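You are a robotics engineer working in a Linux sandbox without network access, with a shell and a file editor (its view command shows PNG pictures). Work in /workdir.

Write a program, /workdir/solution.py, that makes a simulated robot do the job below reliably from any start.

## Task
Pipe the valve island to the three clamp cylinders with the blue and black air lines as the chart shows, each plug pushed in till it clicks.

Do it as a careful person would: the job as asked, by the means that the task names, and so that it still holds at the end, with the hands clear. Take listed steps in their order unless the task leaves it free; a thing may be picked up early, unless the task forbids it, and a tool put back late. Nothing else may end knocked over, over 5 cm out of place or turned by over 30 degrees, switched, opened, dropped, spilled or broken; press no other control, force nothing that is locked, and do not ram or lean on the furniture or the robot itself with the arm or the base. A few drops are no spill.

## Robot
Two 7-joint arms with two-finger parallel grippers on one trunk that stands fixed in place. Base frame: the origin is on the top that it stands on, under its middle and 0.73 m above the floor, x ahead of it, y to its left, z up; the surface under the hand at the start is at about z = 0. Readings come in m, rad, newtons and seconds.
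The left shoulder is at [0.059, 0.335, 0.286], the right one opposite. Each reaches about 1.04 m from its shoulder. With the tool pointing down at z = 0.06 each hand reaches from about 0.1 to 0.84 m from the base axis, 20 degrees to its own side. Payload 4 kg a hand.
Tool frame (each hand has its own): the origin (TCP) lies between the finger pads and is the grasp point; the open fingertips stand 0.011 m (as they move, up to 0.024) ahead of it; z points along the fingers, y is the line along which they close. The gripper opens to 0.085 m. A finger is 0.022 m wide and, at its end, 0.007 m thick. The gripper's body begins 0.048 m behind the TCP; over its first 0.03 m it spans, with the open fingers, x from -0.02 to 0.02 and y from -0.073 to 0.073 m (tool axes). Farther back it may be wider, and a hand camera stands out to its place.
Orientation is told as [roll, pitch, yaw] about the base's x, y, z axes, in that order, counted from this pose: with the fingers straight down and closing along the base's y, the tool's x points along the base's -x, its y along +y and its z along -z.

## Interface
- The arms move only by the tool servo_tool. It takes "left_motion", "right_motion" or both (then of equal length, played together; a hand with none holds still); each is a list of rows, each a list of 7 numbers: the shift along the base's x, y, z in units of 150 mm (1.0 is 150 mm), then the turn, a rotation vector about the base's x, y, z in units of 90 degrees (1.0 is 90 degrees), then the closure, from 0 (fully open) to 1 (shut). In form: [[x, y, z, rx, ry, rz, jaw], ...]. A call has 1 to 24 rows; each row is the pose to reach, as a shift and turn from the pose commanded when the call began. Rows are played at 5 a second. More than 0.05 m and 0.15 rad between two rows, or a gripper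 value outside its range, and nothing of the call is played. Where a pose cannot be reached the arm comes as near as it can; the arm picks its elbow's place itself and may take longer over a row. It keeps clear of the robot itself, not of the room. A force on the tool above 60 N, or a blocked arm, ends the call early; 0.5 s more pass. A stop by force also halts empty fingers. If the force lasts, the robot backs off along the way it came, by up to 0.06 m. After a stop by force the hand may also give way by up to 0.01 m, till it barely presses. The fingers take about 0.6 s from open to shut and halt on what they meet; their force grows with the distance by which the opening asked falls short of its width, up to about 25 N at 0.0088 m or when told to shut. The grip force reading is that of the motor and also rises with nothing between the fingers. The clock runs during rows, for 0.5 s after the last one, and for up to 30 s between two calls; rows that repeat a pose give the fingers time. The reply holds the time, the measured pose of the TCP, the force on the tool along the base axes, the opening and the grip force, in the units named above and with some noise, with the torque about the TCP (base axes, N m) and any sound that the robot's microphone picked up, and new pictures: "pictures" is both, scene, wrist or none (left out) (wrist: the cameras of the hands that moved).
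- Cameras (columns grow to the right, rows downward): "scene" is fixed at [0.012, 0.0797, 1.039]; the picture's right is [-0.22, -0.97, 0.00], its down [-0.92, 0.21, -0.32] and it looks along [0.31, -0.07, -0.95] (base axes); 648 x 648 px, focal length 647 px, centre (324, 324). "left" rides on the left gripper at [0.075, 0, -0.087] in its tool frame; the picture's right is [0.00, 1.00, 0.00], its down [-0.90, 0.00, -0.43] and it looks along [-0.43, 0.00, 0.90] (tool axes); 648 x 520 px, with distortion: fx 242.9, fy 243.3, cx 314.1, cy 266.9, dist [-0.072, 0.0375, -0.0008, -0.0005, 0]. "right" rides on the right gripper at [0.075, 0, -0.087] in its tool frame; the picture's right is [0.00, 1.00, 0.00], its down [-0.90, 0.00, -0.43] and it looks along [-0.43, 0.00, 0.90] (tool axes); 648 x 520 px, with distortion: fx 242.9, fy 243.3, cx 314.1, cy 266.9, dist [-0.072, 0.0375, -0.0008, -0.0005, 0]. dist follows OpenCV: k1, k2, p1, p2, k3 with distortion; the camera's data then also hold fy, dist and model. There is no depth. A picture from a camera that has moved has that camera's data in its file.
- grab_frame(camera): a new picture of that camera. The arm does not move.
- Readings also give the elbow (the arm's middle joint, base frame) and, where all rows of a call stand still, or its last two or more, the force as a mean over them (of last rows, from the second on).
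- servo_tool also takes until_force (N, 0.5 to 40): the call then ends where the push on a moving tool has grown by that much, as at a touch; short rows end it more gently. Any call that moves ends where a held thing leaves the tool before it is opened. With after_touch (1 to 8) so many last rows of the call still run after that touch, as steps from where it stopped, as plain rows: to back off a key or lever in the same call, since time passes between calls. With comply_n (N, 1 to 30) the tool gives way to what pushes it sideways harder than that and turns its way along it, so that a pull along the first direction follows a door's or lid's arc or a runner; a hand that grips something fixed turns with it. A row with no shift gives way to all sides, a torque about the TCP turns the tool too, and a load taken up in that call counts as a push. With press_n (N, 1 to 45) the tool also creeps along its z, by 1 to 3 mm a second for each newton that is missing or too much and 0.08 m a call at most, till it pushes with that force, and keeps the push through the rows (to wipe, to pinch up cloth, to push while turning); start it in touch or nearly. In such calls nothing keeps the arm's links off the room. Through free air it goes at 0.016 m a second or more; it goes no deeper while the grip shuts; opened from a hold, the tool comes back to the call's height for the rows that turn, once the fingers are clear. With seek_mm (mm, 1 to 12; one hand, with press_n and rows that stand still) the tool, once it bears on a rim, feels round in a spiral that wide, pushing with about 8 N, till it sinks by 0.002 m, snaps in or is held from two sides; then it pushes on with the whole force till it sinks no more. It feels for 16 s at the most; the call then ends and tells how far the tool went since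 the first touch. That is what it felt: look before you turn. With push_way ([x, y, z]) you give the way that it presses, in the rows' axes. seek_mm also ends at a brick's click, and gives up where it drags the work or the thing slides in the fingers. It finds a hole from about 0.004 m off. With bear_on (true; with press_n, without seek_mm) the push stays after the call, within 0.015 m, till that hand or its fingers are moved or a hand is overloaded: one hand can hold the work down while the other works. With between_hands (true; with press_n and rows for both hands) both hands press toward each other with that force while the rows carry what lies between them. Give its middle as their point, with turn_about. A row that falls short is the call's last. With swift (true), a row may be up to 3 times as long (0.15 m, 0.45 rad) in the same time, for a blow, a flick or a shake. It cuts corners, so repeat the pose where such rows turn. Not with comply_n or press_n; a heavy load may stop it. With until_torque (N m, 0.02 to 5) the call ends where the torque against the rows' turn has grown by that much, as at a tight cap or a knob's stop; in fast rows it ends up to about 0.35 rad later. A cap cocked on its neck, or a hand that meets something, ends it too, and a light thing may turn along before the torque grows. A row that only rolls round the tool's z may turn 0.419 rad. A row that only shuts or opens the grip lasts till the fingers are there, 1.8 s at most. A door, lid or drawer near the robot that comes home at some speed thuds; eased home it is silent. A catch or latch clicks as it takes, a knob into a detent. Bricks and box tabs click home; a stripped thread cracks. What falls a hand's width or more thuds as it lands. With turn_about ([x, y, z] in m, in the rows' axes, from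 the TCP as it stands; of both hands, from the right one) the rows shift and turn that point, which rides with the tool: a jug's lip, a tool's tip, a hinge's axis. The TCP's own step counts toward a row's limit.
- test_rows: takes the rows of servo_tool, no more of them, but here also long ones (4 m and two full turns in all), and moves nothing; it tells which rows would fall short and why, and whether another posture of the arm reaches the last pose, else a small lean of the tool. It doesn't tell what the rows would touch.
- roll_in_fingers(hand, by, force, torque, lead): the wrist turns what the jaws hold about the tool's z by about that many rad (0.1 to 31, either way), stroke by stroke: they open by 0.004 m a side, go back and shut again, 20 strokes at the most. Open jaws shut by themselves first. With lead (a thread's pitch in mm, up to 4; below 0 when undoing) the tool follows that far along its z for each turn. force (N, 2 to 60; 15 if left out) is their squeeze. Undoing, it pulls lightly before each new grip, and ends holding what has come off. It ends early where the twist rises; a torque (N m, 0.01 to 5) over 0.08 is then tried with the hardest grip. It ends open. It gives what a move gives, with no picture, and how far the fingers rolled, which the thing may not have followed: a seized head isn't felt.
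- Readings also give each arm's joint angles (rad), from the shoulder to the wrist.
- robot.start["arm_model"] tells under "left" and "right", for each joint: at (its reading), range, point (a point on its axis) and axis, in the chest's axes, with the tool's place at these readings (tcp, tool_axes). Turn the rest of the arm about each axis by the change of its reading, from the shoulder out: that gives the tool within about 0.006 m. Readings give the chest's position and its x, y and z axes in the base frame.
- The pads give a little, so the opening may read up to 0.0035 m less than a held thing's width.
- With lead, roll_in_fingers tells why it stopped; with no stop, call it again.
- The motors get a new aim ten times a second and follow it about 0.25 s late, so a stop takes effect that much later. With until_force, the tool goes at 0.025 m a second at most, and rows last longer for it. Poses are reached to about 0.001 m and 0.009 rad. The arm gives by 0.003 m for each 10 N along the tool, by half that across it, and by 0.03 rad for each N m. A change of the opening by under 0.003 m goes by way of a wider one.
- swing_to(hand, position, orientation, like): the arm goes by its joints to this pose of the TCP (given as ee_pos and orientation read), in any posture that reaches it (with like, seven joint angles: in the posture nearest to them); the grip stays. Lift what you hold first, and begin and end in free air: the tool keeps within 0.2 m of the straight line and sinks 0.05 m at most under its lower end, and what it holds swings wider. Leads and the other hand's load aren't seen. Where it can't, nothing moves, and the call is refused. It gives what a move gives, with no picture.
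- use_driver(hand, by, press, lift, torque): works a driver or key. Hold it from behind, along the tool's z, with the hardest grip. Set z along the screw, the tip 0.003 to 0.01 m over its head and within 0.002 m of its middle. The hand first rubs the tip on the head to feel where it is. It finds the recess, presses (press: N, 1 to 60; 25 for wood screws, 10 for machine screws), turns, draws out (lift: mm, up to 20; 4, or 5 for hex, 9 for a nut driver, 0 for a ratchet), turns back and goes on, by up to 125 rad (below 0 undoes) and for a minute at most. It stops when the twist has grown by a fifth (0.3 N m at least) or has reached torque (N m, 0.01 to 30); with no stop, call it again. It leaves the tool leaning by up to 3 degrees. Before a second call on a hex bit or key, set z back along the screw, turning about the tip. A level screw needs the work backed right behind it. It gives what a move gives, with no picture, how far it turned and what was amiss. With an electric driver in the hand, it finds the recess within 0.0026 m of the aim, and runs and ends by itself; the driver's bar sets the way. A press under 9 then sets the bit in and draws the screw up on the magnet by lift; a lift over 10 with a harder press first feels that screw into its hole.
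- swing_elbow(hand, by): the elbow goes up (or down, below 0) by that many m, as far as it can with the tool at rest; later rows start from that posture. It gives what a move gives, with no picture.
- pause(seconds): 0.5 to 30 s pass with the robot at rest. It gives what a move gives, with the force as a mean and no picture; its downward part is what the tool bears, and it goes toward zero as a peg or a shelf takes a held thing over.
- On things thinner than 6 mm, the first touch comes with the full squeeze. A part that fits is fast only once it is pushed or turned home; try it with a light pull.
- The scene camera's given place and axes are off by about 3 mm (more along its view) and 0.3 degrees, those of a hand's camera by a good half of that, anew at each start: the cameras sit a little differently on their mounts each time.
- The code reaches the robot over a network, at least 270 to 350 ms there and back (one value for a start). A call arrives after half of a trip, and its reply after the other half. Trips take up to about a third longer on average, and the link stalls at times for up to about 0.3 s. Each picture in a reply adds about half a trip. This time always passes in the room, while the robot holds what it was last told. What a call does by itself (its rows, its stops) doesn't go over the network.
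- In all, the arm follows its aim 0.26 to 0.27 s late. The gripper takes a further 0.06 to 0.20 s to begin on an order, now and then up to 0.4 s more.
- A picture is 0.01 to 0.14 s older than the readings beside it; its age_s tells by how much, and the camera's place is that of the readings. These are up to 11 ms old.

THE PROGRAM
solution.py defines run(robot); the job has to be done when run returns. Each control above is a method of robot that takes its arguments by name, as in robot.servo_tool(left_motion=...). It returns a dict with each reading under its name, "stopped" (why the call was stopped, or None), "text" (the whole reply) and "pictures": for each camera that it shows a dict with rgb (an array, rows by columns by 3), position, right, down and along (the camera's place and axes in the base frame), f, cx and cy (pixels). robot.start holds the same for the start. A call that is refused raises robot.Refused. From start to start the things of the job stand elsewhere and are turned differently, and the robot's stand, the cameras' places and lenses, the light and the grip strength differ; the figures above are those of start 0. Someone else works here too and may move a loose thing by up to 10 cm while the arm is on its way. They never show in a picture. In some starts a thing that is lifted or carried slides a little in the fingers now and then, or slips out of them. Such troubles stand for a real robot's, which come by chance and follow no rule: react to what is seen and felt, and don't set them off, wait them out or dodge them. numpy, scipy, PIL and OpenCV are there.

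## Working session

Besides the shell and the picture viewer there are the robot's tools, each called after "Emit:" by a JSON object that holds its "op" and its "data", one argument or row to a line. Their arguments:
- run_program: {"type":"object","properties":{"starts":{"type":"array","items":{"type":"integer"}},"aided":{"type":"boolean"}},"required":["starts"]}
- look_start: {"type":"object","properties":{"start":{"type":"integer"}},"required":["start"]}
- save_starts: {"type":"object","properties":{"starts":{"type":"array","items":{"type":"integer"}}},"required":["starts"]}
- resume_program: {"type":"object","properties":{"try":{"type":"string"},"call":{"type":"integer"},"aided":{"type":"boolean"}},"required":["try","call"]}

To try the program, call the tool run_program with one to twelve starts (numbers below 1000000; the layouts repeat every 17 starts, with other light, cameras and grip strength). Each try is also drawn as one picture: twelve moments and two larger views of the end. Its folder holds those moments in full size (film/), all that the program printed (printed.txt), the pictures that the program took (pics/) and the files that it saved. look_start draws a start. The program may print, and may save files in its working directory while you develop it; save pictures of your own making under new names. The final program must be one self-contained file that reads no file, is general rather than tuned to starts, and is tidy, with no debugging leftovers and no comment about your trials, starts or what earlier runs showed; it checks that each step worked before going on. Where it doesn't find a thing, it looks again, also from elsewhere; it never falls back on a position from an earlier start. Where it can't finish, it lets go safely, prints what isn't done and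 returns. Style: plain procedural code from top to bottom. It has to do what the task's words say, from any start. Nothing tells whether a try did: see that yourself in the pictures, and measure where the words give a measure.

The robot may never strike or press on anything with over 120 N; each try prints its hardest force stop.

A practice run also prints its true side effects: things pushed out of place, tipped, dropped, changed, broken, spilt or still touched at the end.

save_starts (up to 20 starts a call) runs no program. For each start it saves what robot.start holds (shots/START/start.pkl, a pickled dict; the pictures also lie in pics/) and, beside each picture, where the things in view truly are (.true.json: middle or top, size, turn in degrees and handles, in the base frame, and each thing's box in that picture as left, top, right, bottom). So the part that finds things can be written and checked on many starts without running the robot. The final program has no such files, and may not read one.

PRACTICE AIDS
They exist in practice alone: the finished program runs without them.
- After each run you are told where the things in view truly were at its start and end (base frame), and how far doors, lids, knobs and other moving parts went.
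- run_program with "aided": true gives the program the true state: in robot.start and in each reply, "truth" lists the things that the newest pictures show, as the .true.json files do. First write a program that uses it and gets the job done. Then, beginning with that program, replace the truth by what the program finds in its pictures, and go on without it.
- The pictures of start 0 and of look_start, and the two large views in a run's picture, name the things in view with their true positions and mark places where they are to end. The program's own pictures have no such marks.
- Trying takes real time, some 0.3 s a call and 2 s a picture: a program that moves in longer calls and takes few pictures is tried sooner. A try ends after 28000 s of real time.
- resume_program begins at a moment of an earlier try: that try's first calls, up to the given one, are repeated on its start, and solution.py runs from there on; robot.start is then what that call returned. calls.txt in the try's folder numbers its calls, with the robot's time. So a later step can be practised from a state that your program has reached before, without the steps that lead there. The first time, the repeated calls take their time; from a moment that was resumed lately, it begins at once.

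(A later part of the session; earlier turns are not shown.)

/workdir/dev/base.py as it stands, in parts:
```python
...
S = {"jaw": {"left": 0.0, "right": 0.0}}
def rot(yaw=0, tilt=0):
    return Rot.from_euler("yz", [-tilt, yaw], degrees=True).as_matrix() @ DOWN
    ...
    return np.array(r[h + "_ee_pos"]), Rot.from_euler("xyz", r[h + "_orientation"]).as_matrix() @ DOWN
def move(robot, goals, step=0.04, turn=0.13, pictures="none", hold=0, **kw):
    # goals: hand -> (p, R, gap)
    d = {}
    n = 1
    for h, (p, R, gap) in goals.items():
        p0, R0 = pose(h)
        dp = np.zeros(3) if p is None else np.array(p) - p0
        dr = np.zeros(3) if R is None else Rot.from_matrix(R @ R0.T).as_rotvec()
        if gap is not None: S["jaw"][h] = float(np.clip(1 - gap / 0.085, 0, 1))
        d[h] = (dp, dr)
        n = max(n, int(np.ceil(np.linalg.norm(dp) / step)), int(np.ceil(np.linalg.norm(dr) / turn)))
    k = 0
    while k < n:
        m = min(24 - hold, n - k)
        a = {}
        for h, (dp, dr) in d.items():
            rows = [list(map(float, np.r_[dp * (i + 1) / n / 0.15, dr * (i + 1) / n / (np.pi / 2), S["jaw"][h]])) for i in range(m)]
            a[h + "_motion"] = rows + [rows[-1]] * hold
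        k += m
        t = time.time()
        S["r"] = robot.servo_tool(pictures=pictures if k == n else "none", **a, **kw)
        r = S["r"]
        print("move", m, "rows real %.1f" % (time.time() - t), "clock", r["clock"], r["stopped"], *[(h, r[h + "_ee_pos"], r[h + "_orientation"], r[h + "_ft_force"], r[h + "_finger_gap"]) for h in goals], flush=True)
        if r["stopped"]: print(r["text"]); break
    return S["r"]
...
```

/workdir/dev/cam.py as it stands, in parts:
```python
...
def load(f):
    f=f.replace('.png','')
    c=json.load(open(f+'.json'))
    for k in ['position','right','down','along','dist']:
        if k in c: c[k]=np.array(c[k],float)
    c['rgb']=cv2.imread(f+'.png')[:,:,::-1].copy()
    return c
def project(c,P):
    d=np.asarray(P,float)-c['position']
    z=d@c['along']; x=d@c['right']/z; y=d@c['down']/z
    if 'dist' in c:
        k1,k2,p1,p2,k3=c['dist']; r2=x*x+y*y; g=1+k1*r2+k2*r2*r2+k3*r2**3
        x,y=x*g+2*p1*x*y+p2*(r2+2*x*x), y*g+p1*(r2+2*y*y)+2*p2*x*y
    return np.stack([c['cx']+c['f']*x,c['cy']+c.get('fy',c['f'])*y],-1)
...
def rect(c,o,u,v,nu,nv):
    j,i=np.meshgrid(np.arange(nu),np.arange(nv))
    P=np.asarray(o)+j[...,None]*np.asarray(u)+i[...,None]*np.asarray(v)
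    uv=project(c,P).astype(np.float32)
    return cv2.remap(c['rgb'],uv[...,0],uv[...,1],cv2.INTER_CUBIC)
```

View /workdir/runs/006_start8/film.png

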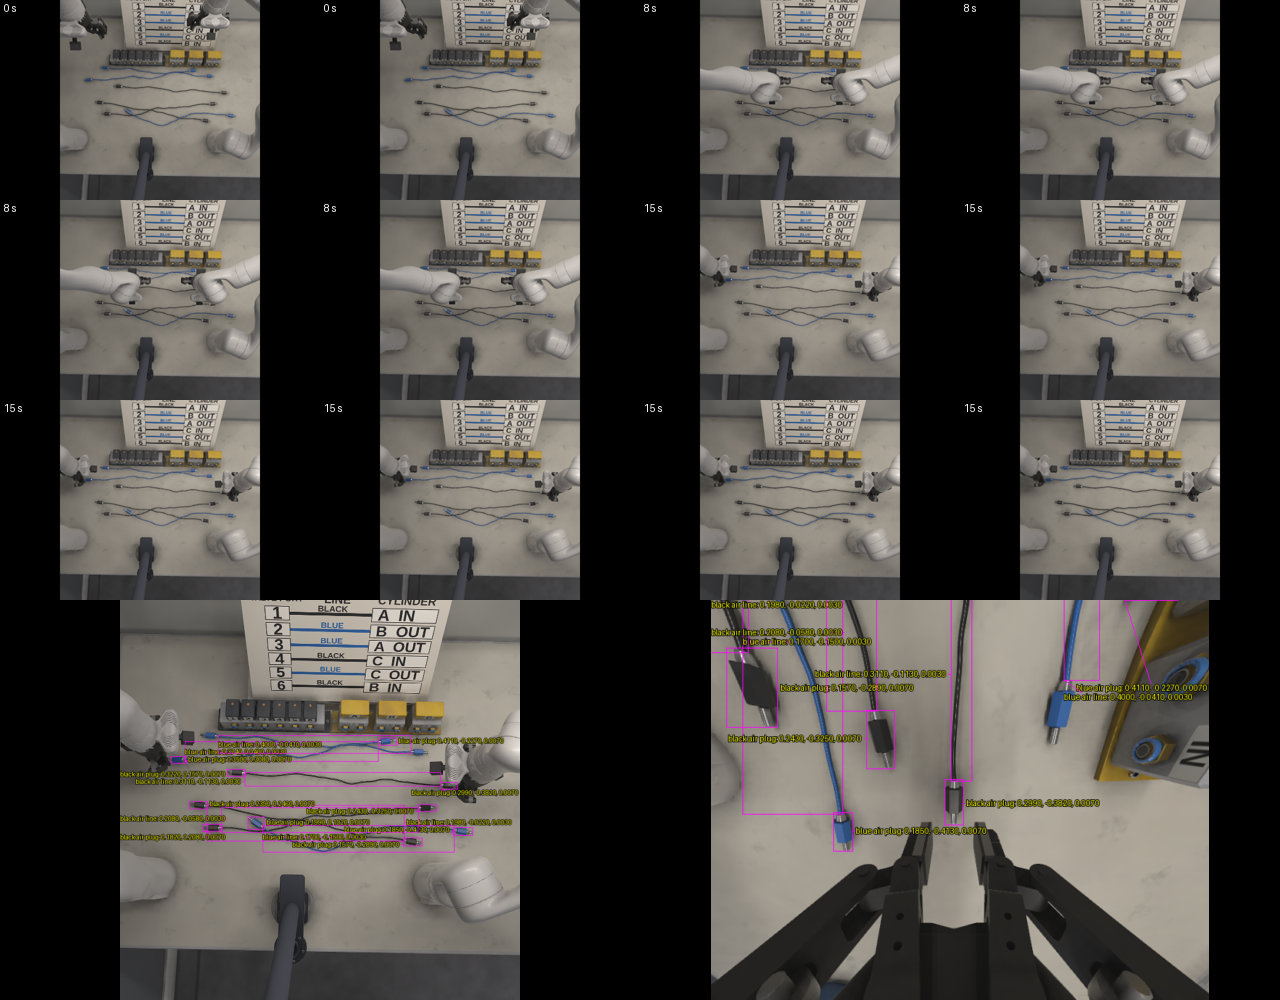

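```bash
cd /workdir; python3 - <<'EOF'
import pickle,numpy as np,sys
sys.path.insert(0,'dev')
from cam import *
U={0:(.478,-.171),1:(.475,-.174),2:(.477,-.223),3:(.4765,-.126),4:(.4785,-.074),5:(.4745,-.174),6:(.4275,-.127),7:(.4235,-.172),8:(.4255,-.223),9:(.474,-.176),10:(.472,-.173),11:(.425,-.125),12:(.474,-.224),13:(.478,-.175),14:(.474,-.274),15:(.474,-.12),16:(.475,-.125)}
for i in range(17):
    s=pickle.load(open(f'shots/{i}/start.pkl','rb'))
    print(i,U[i],s['left_ee_pos'][:2],s['left_joint angles'],'el',s['left_elbow'][1],'rel %.3f'%(s['left_elbow'][1]-U[i][1]),'|',s['right_joint angles'],s['right_elbow'][1])
out=[]
for i in (0,4,8):
    log=pickle.load(open(f'runs/006_start{i}/log.pkl','rb'))
    ims=[rect(log[0][1]['pictures'][h],[0.8,0.8,0.002],[0,-0.002,0],[-0.002,0,0],750,400) for h in ('left','right')]
    im=np.hstack([ims[0][:,:400],ims[1][:,400:]]).copy()
    for y in np.arange(0.8,-0.7,-0.1):
        u=int(round((0.8-y)/0.002)); im[::4,u]=(255,0,0); cv2.putText(im,'%.1f'%y,(u+2,395),0,0.4,(255,0,0))
    for x in np.arange(0.8,0,-0.1):
        v=int(round((0.8-x)/0.002)); im[v,::4]=(255,0,0); cv2.putText(im,'%.1f'%x,(2,v+12),0,0.4,(255,0,0))
    out.append(im)
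cv2.imwrite('v/a.png',np.hstack(out[::2])[:,:,::-1])
EOF
cat dev/base.py > solution.py; cat >> solution.py <<'EOF'
def run(robot):
    S["r"] = robot.start
    def show(n,r):
        print(n,r["clock"],r["stopped"],r["left_ee_pos"],r["left_orientation"],r["left_joint angles"],r["left_elbow"],{k:v for k,v in r.items() if k not in robot.start})
    r=robot.test_rows(left_motion=[[-0.5,0,-1,0,0,0,0],[-1.8,0.7,-2.1,0,0,1,0]]); print(r)
    r=robot.test_rows(left_motion=[[-0.5,0,-1,0,0,0,0]]); print(r)
    S["r"]=r=robot.swing_to(hand="left",position=[0.31,0.15,0.29],orientation=[0,0,0],like=[0.6,0.1,0,1.9,0,1.1,2.5]); show("swing",r)
    for k in range(3):
        S["r"]=r=robot.servo_tool(left_motion=[[0,0,0,0,0,0,0]]*10,pictures="none"); show("still",r)
    for k in range(4):
        r=move(robot,{"left":([0.31,0.15,0.10 if k%2==0 else 0.29],rot(0,0),None)}); show("updown",r)
    S["r"]=r=robot.swing_to(hand="left",position=[0.31,0.15,0.29],orientation=[0,0,0],like=[1.2,0.3,0.7,1.9,0,1.1,2.7]); show("swing",r)
    for k in range(4):
        r=move(robot,{"left":([0.42,0.15,0.10] if k%2==0 else [0.35,0.3,0.1],rot(0 if k%2==0 else 90,0),None)}); show("carry",r)
    S["r"]=r=robot.swing_elbow(hand="left",by=0.05); show("elbow",r)
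    S["r"]=r=robot.swing_to(hand="left",position=[0.42,0.15,0.1],orientation=[0,0,0],like=[0.5,0.6,0,1.9,0,0.7,2.7]); show("swing",r)
    S["r"]=r=robot.swing_to(hand="left",position=[0.43,0.15,0.1],orientation=[0,0,0],like=[0.5,0.6,0,1.9,0,0.7,2.7]); show("swing",r)
EOF
```

```text
0 (0.478, -0.171) [0.4249, 0.1757] [-0.113, 0.267, -0.675, 1.501, 0.168, 1.433, 2.574] el 0.3493 rel 0.520 | [0.012, 0.38, -0.682, 1.489, 0.243, 1.358, 2.429] -0.3345
1 (0.475, -0.174) [0.401, 0.2251] [-0.269, 0.185, -0.67, 1.714, 0.12, 1.285, 2.714] el 0.3538 rel 0.528 | [0.426, 0.209, -0.307, 1.52, 0.063, 1.421, 2.405] -0.298
2 (0.477, -0.223) [0.4323, 0.1569] [-0.047, 0.328, -0.658, 1.567, 0.204, 1.318, 2.505] el 0.3449 rel 0.568 | [-0.654, 0.536, -1.264, 1.539, 0.513, 1.443, 2.506] -0.4653
3 (0.4765, -0.126) [0.5337, 0.4874] [0.157, 0.557, 0.836, 1.34, -0.407, 1.419, -2.48] el 0.3045 rel 0.430 | [0.579, 0.255, -0.183, 1.44, 0.047, 1.45, 2.379] -0.2773
4 (0.4785, -0.074) [0.4319, 0.3304] [-0.944, 0.639, -1.644, 1.592, 0.637, 1.597, 2.443] el 0.5362 rel 0.610 | [0.26, 0.433, -0.464, 1.421, 0.194, 1.333, 2.409] -0.2911
5 (0.4745, -0.174) [0.4756, 0.263] [-0.34, 0.37, -0.705, 1.553, 0.244, 1.309, 2.747] el 0.384 rel 0.558 | [0.414, 0.192, -0.311, 1.447, 0.059, 1.511, 2.419] -0.3017
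6 (0.4275, -0.127) [0.4274, 0.4473] [0.14, 0.204, 0.56, 1.646, -0.112, 1.323, -2.704] el 0.3259 rel 0.453 | [0.826, 0.354, 0.024, 1.185, -0.009, 1.602, 2.337] -0.2268
7 (0.4235, -0.172) [0.5537, 0.3384] [0.567, 0.611, 1.051, 1.375, -0.525, 1.45, -2.679] el 0.2062 rel 0.378 | [0.25, 0.162, -0.457, 1.484, 0.072, 1.513, 2.436] -0.3193
8 (0.4255, -0.223) [0.4162, 0.1962] [-0.541, 0.449, -1.393, 1.456, 0.442, 1.597, 2.321] el 0.4294 rel 0.652 | [-0.426, 0.59, -1.134, 1.466, 0.536, 1.422, 2.421] -0.4336
9 (0.474, -0.176) [0.4964, 0.2217] [-0.424, 0.585, -1.157, 1.415, 0.532, 1.48, 2.426] el 0.4299 rel 0.606 | [-0.452, 0.497, -1.051, 1.449, 0.431, 1.442, 2.541] -0.4244
10 (0.472, -0.173) [0.4226, 0.1808] [-0.019, 0.23, -0.524, 1.487, 0.115, 1.456, 2.635] el 0.3382 rel 0.511 | [0.452, 0.222, -0.3, 1.452, 0.065, 1.477, 2.389] -0.2945
11 (0.425, -0.125) [0.4412, 0.3175] [-0.859, 0.431, -1.335, 1.503, 0.419, 1.534, 2.67] el 0.4639 rel 0.589 | [0.661, 0.291, -0.115, 1.452, 0.033, 1.4, 2.363] -0.2604
12 (0.474, -0.224) [0.4312, 0.1592] [-0.286, 0.429, -1.059, 1.546, 0.379, 1.389, 2.339] el 0.3862 rel 0.610 | [-0.504, 0.387, -1.243, 1.527, 0.368, 1.489, 2.396] -0.4125
13 (0.478, -0.175) [0.392, 0.24] [0.033, 0.082, -0.25, 1.573, 0.021, 1.489, 2.857] el 0.3338 rel 0.509 | [-0.058, 0.339, -0.712, 1.489, 0.222, 1.396, 2.478] -0.3438
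14 (0.474, -0.274) [0.4416, 0.1281] [-0.035, 0.387, -0.778, 1.408, 0.271, 1.456, 2.405] el 0.3448 rel 0.619 | [-0.791, 0.585, -1.477, 1.52, 0.581, 1.56, 2.468] -0.503
15 (0.474, -0.12) [0.4494, 0.3056] [-0.778, 0.424, -1.26, 1.487, 0.403, 1.52, 2.667] el 0.4581 rel 0.578 | [0.677, 0.216, -0.023, 1.386, 0.005, 1.539, 2.442] -0.2805
16 (0.475, -0.125) [0.4442, 0.3131] [-0.838, 0.447, -1.328, 1.52, 0.433, 1.511, 2.648] el 0.4672 rel 0.592 | [0.438, 0.22, -0.302, 1.55, 0.068, 1.381, 2.396] -0.3002
```

View /workdir/v/a.png

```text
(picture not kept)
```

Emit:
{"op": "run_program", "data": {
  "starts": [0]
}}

```text
start 0: the program ran to its end; ended at 41 s after 18 calls; force stops 0; side effects: none; picture: runs/007_start0/film.png
truly, at the start (base frame, m): blue air line middle [0.194, -0.091, 0.003]; blue air plug middle [0.232, 0.176, 0.007], turned -8.0 degrees; blue air plug middle [0.155, -0.358, 0.007], turned 172.0 degrees; black air line middle [0.389, 0.07, 0.003]; black air plug middle [0.321, 0.33, 0.007], turned 12.0 degrees; black air plug middle [0.438, -0.193, 0.007], turned -180.0 degrees; black air line middle [0.278, -0.044, 0.003]; black air plug middle [0.293, 0.226, 0.007], turned 2.0 degrees; black air plug middle [0.267, -0.313, 0.007], turned 177.0 degrees; blue air line middle [0.384, 0.067, 0.003]; blue air plug middle [0.392, 0.33, 0.007], turned 16.0 degrees; blue air plug middle [0.326, -0.194, 0.007], turned 164.0 degrees; black air line middle [0.303, 0.013, 0.003]; black air plug middle [0.229, 0.272, 0.007], turned 11.0 degrees; black air plug middle [0.369, -0.248, 0.007], turned -164.0 degrees; blue air line middle [0.403, -0.074, 0.004]
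truly, at the end (base frame, m): blue air line middle [0.194, -0.091, 0.003]; blue air plug middle [0.232, 0.176, 0.007], turned -8.0 degrees; blue air plug middle [0.155, -0.358, 0.007], turned 172.0 degrees; black air line middle [0.389, 0.07, 0.003]; black air plug middle [0.321, 0.33, 0.007], turned 12.0 degrees; black air plug middle [0.438, -0.193, 0.007], turned -180.0 degrees; black air line middle [0.278, -0.044, 0.003]; black air plug middle [0.293, 0.226, 0.007], turned 2.0 degrees; black air plug middle [0.267, -0.313, 0.007], turned 177.0 degrees; blue air line middle [0.384, 0.067, 0.003]; blue air plug middle [0.392, 0.33, 0.007], turned 16.0 degrees; blue air plug middle [0.326, -0.194, 0.007], turned 164.0 degrees; black air line middle [0.303, 0.013, 0.003]; black air plug middle [0.229, 0.272, 0.007], turned 11.0 degrees; black air plug middle [0.369, -0.248, 0.007], turned -164.0 degrees; blue air line middle [0.403, -0.074, 0.004]
], [0.2, 0.2, -0.1], 0.0852)
updown 17.5 None [0.3118, 0.1498, 0.1006] [0.002, 0.0, -0.005] [0.552, 0.363, -0.086, 2.239, 0.063, 0.543, 2.461] [0.1935, 0.2566, 0.6792] {"left joints allow a turn about the tool's z of": [1.92, -6.283]}
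move 5 rows real 1.6 clock 19.3 None ('left', [0.3105, 0.1499, 0.2911], [-0.002, -0.004, 0.003], [0.1, 0.4, -0.1], 0.0852)
updown 19.3 None [0.3105, 0.1499, 0.2911] [-0.002, -0.004, 0.003] [0.487, 0.031, -0.134, 1.883, 0.003, 1.223, 2.513] [0.0731, 0.3269, 0.7046] {"left joints allow a turn about the tool's z of": [0.524, -5.585]}
swing 21.8 None [0.3101, 0.15, 0.2897] [0.0, 0.0, 0.004] [0.841, 0.024, 0.229, 1.895, -0.005, 1.222, 2.527] [0.0766, 0.3236, 0.708] {}
move 6 rows real 1.3 clock 23.9 None ('left', [0.4199, 0.1519, 0.1], [0.003, 0.0, -0.005], [-0.2, 0.1, -0.3], 0.0852)
carry 23.9 None [0.4199, 0.1519, 0.1] [0.003, 0.0, -0.005] [0.586, 0.508, 0.178, 1.96, -0.133, 0.688, 2.819] [0.2342, 0.2199, 0.6537] {"left joints allow a turn about the tool's z of": [1.396, -6.283]}
move 13 rows real 2.5 clock 27.3 None ('left', [0.3493, 0.2982, 0.1008], [-0.005, 0.005, 1.576], [-0.9, -0.4, -0.4], 0.0852)
carry 27.3 None [0.3493, 0.2982, 0.1008] [-0.005, 0.005, 1.576] [0.599, 0.365, 0.632, 2.32, -0.421, 0.559, 1.929] [0.1888, 0.247, 0.6784] {"left joints allow a turn about the tool's z of": [2.967, -6.109]}
move 13 rows real 2.2 clock 30.9 None ('left', [0.4206, 0.1512, 0.0988], [0.0, -0.002, -0.002], [-0.3, -0.1, -0.3], 0.0852)
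carry 30.9 None [0.4206, 0.1512, 0.0988] [0.0, -0.002, -0.002] [0.588, 0.51, 0.18, 1.96, -0.136, 0.682, 2.819] [0.234, 0.2193, 0.6532] {"left joints allow a turn about the tool's z of": [1.396, -6.283]}
move 13 rows real 2.7 clock 34.3 None ('left', [0.3499, 0.2986, 0.1008], [-0.003, -0.004, 1.574], [-0.2, -0.3, -0.8], 0.0852)
carry 34.3 None [0.3499, 0.2986, 0.1008] [-0.003, -0.004, 1.574] [0.613, 0.368, 0.641, 2.314, -0.407, 0.562, 1.911] [0.1897, 0.2462, 0.6748] {"left joints allow a turn about the tool's z of": [2.967, -6.109]}
elbow 36.0 None [0.3509, 0.2981, 0.1009] [-0.002, -0.007, 1.569] [0.396, 0.337, 0.358, 2.304, -0.218, 0.529, 1.703] [0.1943, 0.2819, 0.6855] {'left hand out of reach, approached as far as the arm can': 'row 1'}
swing 39.6 None [0.4199, 0.1497, 0.1002] [0.004, 0.0, 0.0] [0.419, 0.51, -0.061, 1.95, 0.051, 0.686, 2.632] [0.2494, 0.2546, 0.6529] {}
swing 40.8 None [0.4299, 0.15, 0.0995] [0.002, 0.002, 0.002] [0.405, 0.527, -0.063, 1.92, 0.051, 0.7, 2.641] [0.2558, 0.2531, 0.6484] {}
```

```bash
cd /workdir; grep -v "^move" runs/007_start0/printed.txt | cut -c1-700 | head -4
```

```text
{'stopped': None, 'text': 'left hand would fall short: row 2 (row 2: joint 4 at its end (1 is at the shoulder); short by 0.122 m and 0.698 rad; no clear posture reaches the last pose from here; it does with the tool turned by [0.0, 0.524, 0.0] rad about the base axes)', 'left hand would fall short': 'row 2 (row 2: joint 4 at its end (1 is at the shoulder); short by 0.122 m and 0.698 rad; no clear posture reaches the last pose from here; it does with the tool turned by [0.0, 0.524, 0.0] rad about the base axes)', 'pictures': {}}
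{'stopped': None, 'text': 'every row is in reach', 'every row is in reach': '', 'pictures': {}}
swing 3.2 None [0.3098, 0.1496, 0.2901] [0.002, 0.0, -0.005] [0.461, 0.037, -0.168, 1.881, 0.009, 1.225, 2.515] [0.0788, 0.3291, 0.7065] {}
still 6.1 None [0.3101, 0.1497, 0.2901] [0.002, 0.0, -0.005] [0.461, 0.037, -0.168, 1.881, 0.009, 1.225, 2.517] [0.0726, 0.3253, 0.7063] {'left_mean force': [-0.12, 0.17, -0.07], 'right_mean force': [0.05, -0.14, -0.07], "left joints allow a turn about the tool's z of": [0.524, -5.585]}
```

```bash
cd /workdir; cat > /tmp/t.py <<'EOF'
import sys,pickle; sys.path.insert(0,'dev')
from cam import *
from scipy.spatial.transform import Rotation as Rot
DOWN = np.diag([-1.0, 1.0, -1.0])
acc=0;n=0
for i in range(9):
    log=pickle.load(open(f'runs/006_start{i}/log.pkl','rb'))
    for h in ('left','right'):
        r=log[0][1]; c=r['pictures'][h]
        R=Rot.from_euler('xyz',r[h+'_orientation']).as_matrix()@DOWN; p=np.array(r[h+'_ee_pos'])
        if i<2: print(np.round(R.T@(c['position']-p),4),np.round(R.T@c['along'],4),np.round(R.T@c['right'],4),r[h+'_finger_gap'])
        m=np.max([l[1]['pictures'][h]['rgb'] for l in log[:3]],0)
        if i==0 and h=='left': m0=m;c0=c;R0=R;p0=p
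big=cv2.resize(m0[280:440,160:470],None,fx=5,fy=5,interpolation=cv2.INTER_CUBIC)
big=np.clip(big*1.5,0,255).astype(np.uint8)
for s in (-1,1):
    for x in (-0.011,0.011):
        for y in (0.0426,0.0426+0.007):
            for z in (0.011,0.011-0.0375):
                uv=project(c0,p0+R0@[x,s*y,z]); q=((uv-[160,280]+.5)*5).astype(int); cv2.circle(big,tuple(q),3,(255,0,0) if x>0 else (0,255,0),-1)
cv2.imwrite('v/a.png',big[:,:,::-1])
EOF
python3 /tmp/t.py
```

```text
[ 0.0745 -0.0007 -0.088 ] [-0.4293  0.001   0.9032] [ 1.3e-03  1.0e+00 -4.0e-04] 0.0852
[ 0.0757  0.0004 -0.0875] [-4.295e-01  7.000e-04  9.031e-01] [-2.e-04  1.e+00 -9.e-04] 0.0854
[ 0.0751  0.0003 -0.0885] [-4.291e-01 -5.000e-04  9.033e-01] [7.e-04 1.e+00 9.e-04] 0.0853
[ 0.0746 -0.0004 -0.0872] [-0.4302 -0.      0.9028] [0.0021 1.     0.0011] 0.0851
```

View /workdir/v/a.png

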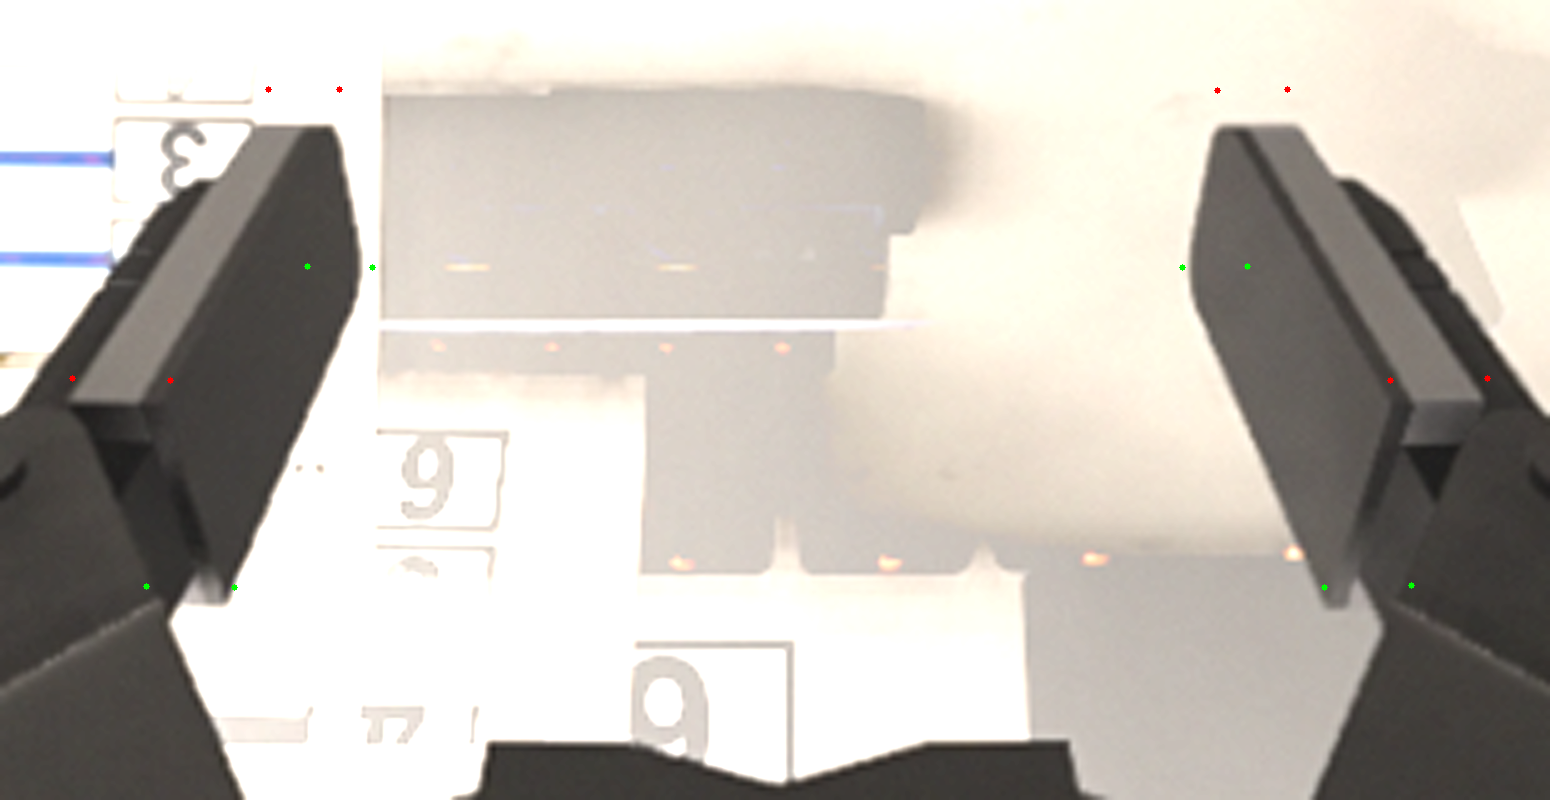

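```bash
cd /workdir; cat > /tmp/t.py <<'EOF'
import sys,pickle; sys.path.insert(0,'dev')
from cam import *
from scipy.spatial.transform import Rotation as Rot
from scipy.optimize import least_squares
from scipy.ndimage import map_coordinates, gaussian_filter
DOWN = np.diag([-1.0, 1.0, -1.0])
cams=[]
for i in range(9):
    log=pickle.load(open(f'runs/006_start{i}/log.pkl','rb'))
    st=pickle.load(open(f'shots/{i}/start.pkl','rb'))
    for h in ('left','right'):
        offs=[]
        for r in [st]+[l[1] for l in log]:
            if h not in r['pictures']: continue
            c=r['pictures'][h]; R=Rot.from_euler('xyz',r[h+'_orientation']).as_matrix()@DOWN; p=np.array(r[h+'_ee_pos'])
            offs.append(R.T@(c['position']-p))
        if i<2: print(np.round(np.array(offs)*1000,1).tolist())
        r=log[0][1]; c=dict(r['pictures'][h]); R=Rot.from_euler('xyz',r[h+'_orientation']).as_matrix()@DOWN; p=np.array(r[h+'_ee_pos'])
        c['position']=R.T@(c['position']-p)
        for k in('right','down','along'): c[k]=R.T@c[k]
        m=np.max([l['pictures'][h]['rgb'] for l in [st]+[l[1] for l in log[:3]]],0)
        c['g']=gaussian_filter(m.mean(2),0.7); c['gap']=r[h+'_finger_gap']; c['id']=(i,h)
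        cams.append(c)
def edges(m,gap):
    w,zt,y0,t,w2,px,pz=m
    E=[]
    for s in(-1,1):
        y=gap/2+y0
        E+=[([w,s*(y+0.0015),zt],[w,s*(y+0.006),zt],[0,0,1]),([w*.6,s*y,zt],[-w2*.6,s*y,zt],[0,-s,0]),([-w2,s*y,zt-0.004],[-w2,s*y,zt-0.03],[0,-s,0]),([px,s*0.009,pz],[px,s*0.016,pz],[0,0,1])]
    return E
def pts(c,m,d):
    P=[];O=[]
    for a,b,o in edges(m,c['gap']):
        t=np.linspace(0,1,8)[:,None]; P.append(np.array(a)*(1-t)+np.array(b)*t); O.append(np.tile(o,(8,1)))
    P=np.array(P);O=np.array(O)
    uv=project(c,P-d); tang=uv[:,-1]-uv[:,0]; tang/=np.linalg.norm(tang,axis=1,keepdims=True)
    n=np.stack([-tang[:,1],tang[:,0]],1)[:,None]*np.ones((1,8,1))
    n*=np.sign(((project(c,P+O*0.001-d)-uv)*n).sum(-1))[...,None]
    return uv.reshape(-1,2),n.reshape(-1,2)
m=np.array([0.009,0.010,0.0,0.007,0.011,0.0145,-0.048]); D=np.zeros((len(cams),3))
for it,rng in enumerate([10,6,3,3]):
    meas=[]
    for c,d in zip(cams,D):
        uv,n=pts(c,m,d); s=np.arange(-rng,rng+.01,0.1)
        q=uv[:,None]+n[:,None]*s[None,:,None]
        I=lambda q: map_coordinates(c['g'],[q[...,1],q[...,0]],order=3,prefilter=False)
        g=I(q+n[:,None]*.7)-I(q-n[:,None]*.7)
        meas.append(uv+n*s[g.argmax(1)][:,None])
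    def res(x):
        mm=x[:7].copy(); mm[6]=-0.048; DD=x[7:].reshape(-1,3); o=[]
        for c,d,q in zip(cams,DD,meas):
            uv,n=pts(c,mm,d); o.append(((uv-q)*n).sum(1))
        return np.r_[np.concatenate(o),DD.mean(0)*1e5]
    f=least_squares(res,np.r_[m,D.ravel()],loss='soft_l1',f_scale=0.5,x_scale=1e-3,max_nfev=8); m=f.x[:7]; D=f.x[7:].reshape(-1,3)
    print(np.round(m*1000,2),np.median(abs(f.fun)))
for c,d in zip(cams,D): print(c['id'],np.round(d*1000,1),np.round(c['position']*1000,1))
print(np.round(f.fun[:-3].reshape(len(cams),8,8).mean(2),1)[:8])
EOF
python3 /tmp/t.py
```

```text
[[75.0, -0.3, -88.3], [74.5, -0.7, -88.0], [74.3, -0.7, -88.0], [74.2, -0.4, -88.3], [75.2, -0.3, -88.3], [75.3, 0.1, -88.2]]
[[75.4, 0.0, -87.4], [75.7, 0.4, -87.5], [75.1, 0.2, -87.4], [75.2, 0.3, -87.6], [75.3, -0.5, -87.3], [75.5, -0.7, -87.8]]
[[75.3, 0.5, -88.2], [75.1, 0.3, -88.5], [74.8, 0.3, -88.6], [75.2, 0.5, -88.0], [74.9, 0.1, -88.4], [74.8, 0.3, -88.7]]
[[74.6, -0.3, -87.3], [74.6, -0.4, -87.2], [74.5, -0.5, -87.0], [74.5, -0.1, -87.4], [74.8, 0.2, -87.2], [75.0, 0.4, -87.5]]
[  8.62  10.     0.3    7.    11.08  12.32 -48.  ] 1.087230545646186
[  7.09  12.43   1.11   7.    12.73  11.91 -48.  ] 0.6959545303266871
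[  7.16  12.53   1.11   7.    12.75  11.64 -48.  ] 0.5945753648329524
[  5.96  14.25   1.83   7.    14.24  11.55 -48.  ] 0.6497980330985828
(0, 'left') [ 1.1  0.2 -0.3] [ 74.5  -0.7 -88. ]
(0, 'right') [ 1.5 -1.9 -0.3] [ 75.7   0.4 -87.5]
(1, 'left') [-1.7  0.6  1.3] [ 75.1   0.3 -88.5]
(1, 'right') [-0.4  0.5 -1.8] [ 74.6  -0.4 -87.2]
(2, 'left') [ 0.5 -1.3  0.8] [ 75.    0.4 -88.3]
(2, 'right') [-0.4 -0.3 -0.2] [ 75.   -0.1 -87.5]
(3, 'left') [-1.2  1.2  1.7] [ 75.2   0.5 -88.7]
(3, 'right') [ 2.7  2.3 -1.9] [ 74.8  -0.6 -87.4]
(4, 'left') [-1.7  0.8  1. ] [ 75.3  -0.2 -88.1]
(4, 'right') [-0.2 -0.1 -1.1] [ 74.7   0.7 -87.4]
(5, 'left') [ 0.  -1.3 -0.8] [ 74.5  -0.4 -88.3]
(5, 'right') [-0.   0.8  0. ] [ 75.3   0.5 -87.4]
(6, 'left') [ 0.9 -0.9  0.4] [ 74.9   0.2 -88.6]
(6, 'right') [-0.1  2.9 -0. ] [ 75.1  -0.5 -87.2]
(7, 'left') [-1.5  1.7  2.4] [ 75.   -0.1 -88.6]
(7, 'right') [-2.1 -0.7 -0.2] [ 75.7   0.1 -87.7]
(8, 'left') [ 2.6 -0.6 -0.8] [ 74.7  -0.5 -88.4]
(8, 'right') [ 0.  -0.6 -0.2] [ 75.4   0.2 -87.6]
[[ 0.6  0.7  0.3 -0.8  0.7  0.7  0.1 -1. ]
 [-2.4 -1.8 -0.2  0.5 -2.4 -2.1 -0.5  0.5]
 [-0.3 -0.3  0.  -0.3 -0.1 -0.3 -0.1  0.8]
 [ 2.5  2.2  0.5 -0.1  2.4  1.8  0.2 -1.3]
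 [ 2.2  1.7  0.8 -1.3  2.1  1.7  0.2 -1.4]
 [ 0.3  0.5  0.1 -3.1  0.3  0.4  0.   0.3]
 [ 2.2  2.3  0.6 -0.4  1.9  1.4  0.2 -1.7]
 [-2.7 -2.1 -0.2  0.3 -2.1 -1.7 -0.4  0.4]]
```

```bash
cd /workdir; cat > /tmp/t2.py <<'EOF'
exec(open('/tmp/t.py').read().split("def edges")[0].replace("if i<2: print","if 0: print"))
def edge(g,p0,p1,sign):
    t=np.linspace(0,1,400); q=np.array(p0)*(1-t[:,None])+np.array(p1)*t[:,None]
    v=map_coordinates(g,[q[:,1],q[:,0]],order=3); d=np.gradient(v)*sign
    return q[d.argmax()]
F=[]
for c in cams:
    g=c['g']
    xl=edge(g,(220,325),(245,325),1)[0]; xr=edge(g,(410,325),(385,325),1)[0]
    tl=edge(g,(xl-11,290),(xl-11,318),-1)[1]; tr=edge(g,(xr+11,290),(xr+11,318),-1)[1]
    xl=edge(g,(220,tl+14),(245,tl+14),1)[0]; xr=edge(g,(410,tr+14),(385,tr+14),1)[0]
    xl2=edge(g,(205,tl+60),(240,tl+60),1)[0]; xr2=edge(g,(425,tr+60),(390,tr+60),1)[0]
    mid=(xl+xr)/2
    pl=edge(g,(mid-42,410),(mid-42,445),-1)[1]; pr=edge(g,(mid+42,410),(mid+42,445),-1)[1]
    F.append([(tl+tr)/2,tl-tr,mid,xr-xl,(xl2+xr2)/2,xr2-xl2,(pl+pr)/2,pl-pr])
    print(c['id'],np.round(F[-1],1),c['gap'])
print(np.round(np.median(F,0),2),np.round(np.mean(F,0),2))
EOF
python3 /tmp/t2.py
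```

```text
(0, 'left') [ 3.046e+02 -1.000e-01  3.146e+02  1.699e+02  3.146e+02  1.886e+02
  4.277e+02  0.000e+00] 0.0852
(0, 'right') [ 3.046e+02  1.000e-01  3.165e+02  1.661e+02  3.168e+02  1.847e+02
  4.233e+02 -1.000e-01] 0.0854
(1, 'left') [ 3.015e+02 -4.000e-01  3.126e+02  1.716e+02  3.121e+02  1.904e+02
  4.238e+02  1.000e-01] 0.0853
(1, 'right') [ 3.030e+02 -6.000e-01  3.136e+02  1.720e+02  3.133e+02  1.904e+02
  4.285e+02 -2.000e-01] 0.0851
(2, 'left') [3.065e+02 1.000e-01 3.157e+02 1.727e+02 3.157e+02 1.917e+02 4.345e+02
 1.000e-01] 0.0852
(2, 'right') [302.7   0.  314.4 171.5 314.5 189.7 427.5   0. ] 0.0853
(3, 'left') [ 3.044e+02 -1.000e-01  3.107e+02  1.741e+02  3.102e+02  1.927e+02
  4.337e+02  0.000e+00] 0.0853
(3, 'right') [ 3.028e+02 -6.000e-01  3.112e+02  1.641e+02  3.106e+02  1.839e+02
  4.175e+02 -2.000e-01] 0.0856
(4, 'left') [3.023e+02 3.000e-01 3.130e+02 1.730e+02 3.132e+02 1.909e+02 4.277e+02
 1.000e-01] 0.0851
(4, 'right') [3.043e+02 1.000e-01 3.132e+02 1.724e+02 3.131e+02 1.906e+02 4.305e+02
 1.000e-01] 0.085
(5, 'left') [2.987e+02 2.000e-01 3.165e+02 1.656e+02 3.167e+02 1.846e+02 4.125e+02
 1.000e-01] 0.0852
(5, 'right') [3.025e+02 1.000e-01 3.109e+02 1.668e+02 3.107e+02 1.861e+02 4.203e+02
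 1.000e-01] 0.085
(6, 'left') [ 3.044e+02 -1.000e-01  3.152e+02  1.687e+02  3.151e+02  1.874e+02
  4.248e+02  1.000e-01] 0.0851
(6, 'right') [ 3.055e+02 -4.000e-01  3.093e+02  1.734e+02  3.088e+02  1.915e+02
  4.343e+02 -2.000e-01] 0.0853
(7, 'left') [3.011e+02 6.000e-01 3.105e+02 1.697e+02 3.100e+02 1.889e+02 4.208e+02
 2.000e-01] 0.0851
(7, 'right') [298.4  -0.5 314.9 167.5 315.  186.8 413.8   0. ] 0.0853
(8, 'left') [ 3.055e+02 -1.000e-01  3.161e+02  1.669e+02  3.164e+02  1.859e+02
  4.256e+02  0.000e+00] 0.0853
(8, 'right') [3.016e+02 1.000e-01 3.146e+02 1.666e+02 3.147e+02 1.854e+02 4.190e+02
 5.000e-01] 0.0853
[ 3.0291e+02 -4.0000e-02  3.1398e+02  1.6982e+02  3.1390e+02  1.8873e+02
  4.2520e+02  4.0000e-02] [ 3.0303e+02 -7.0000e-02  3.1351e+02  1.6959e+02  3.1342e+02  1.8835e+02
  4.2476e+02  4.0000e-02]
```

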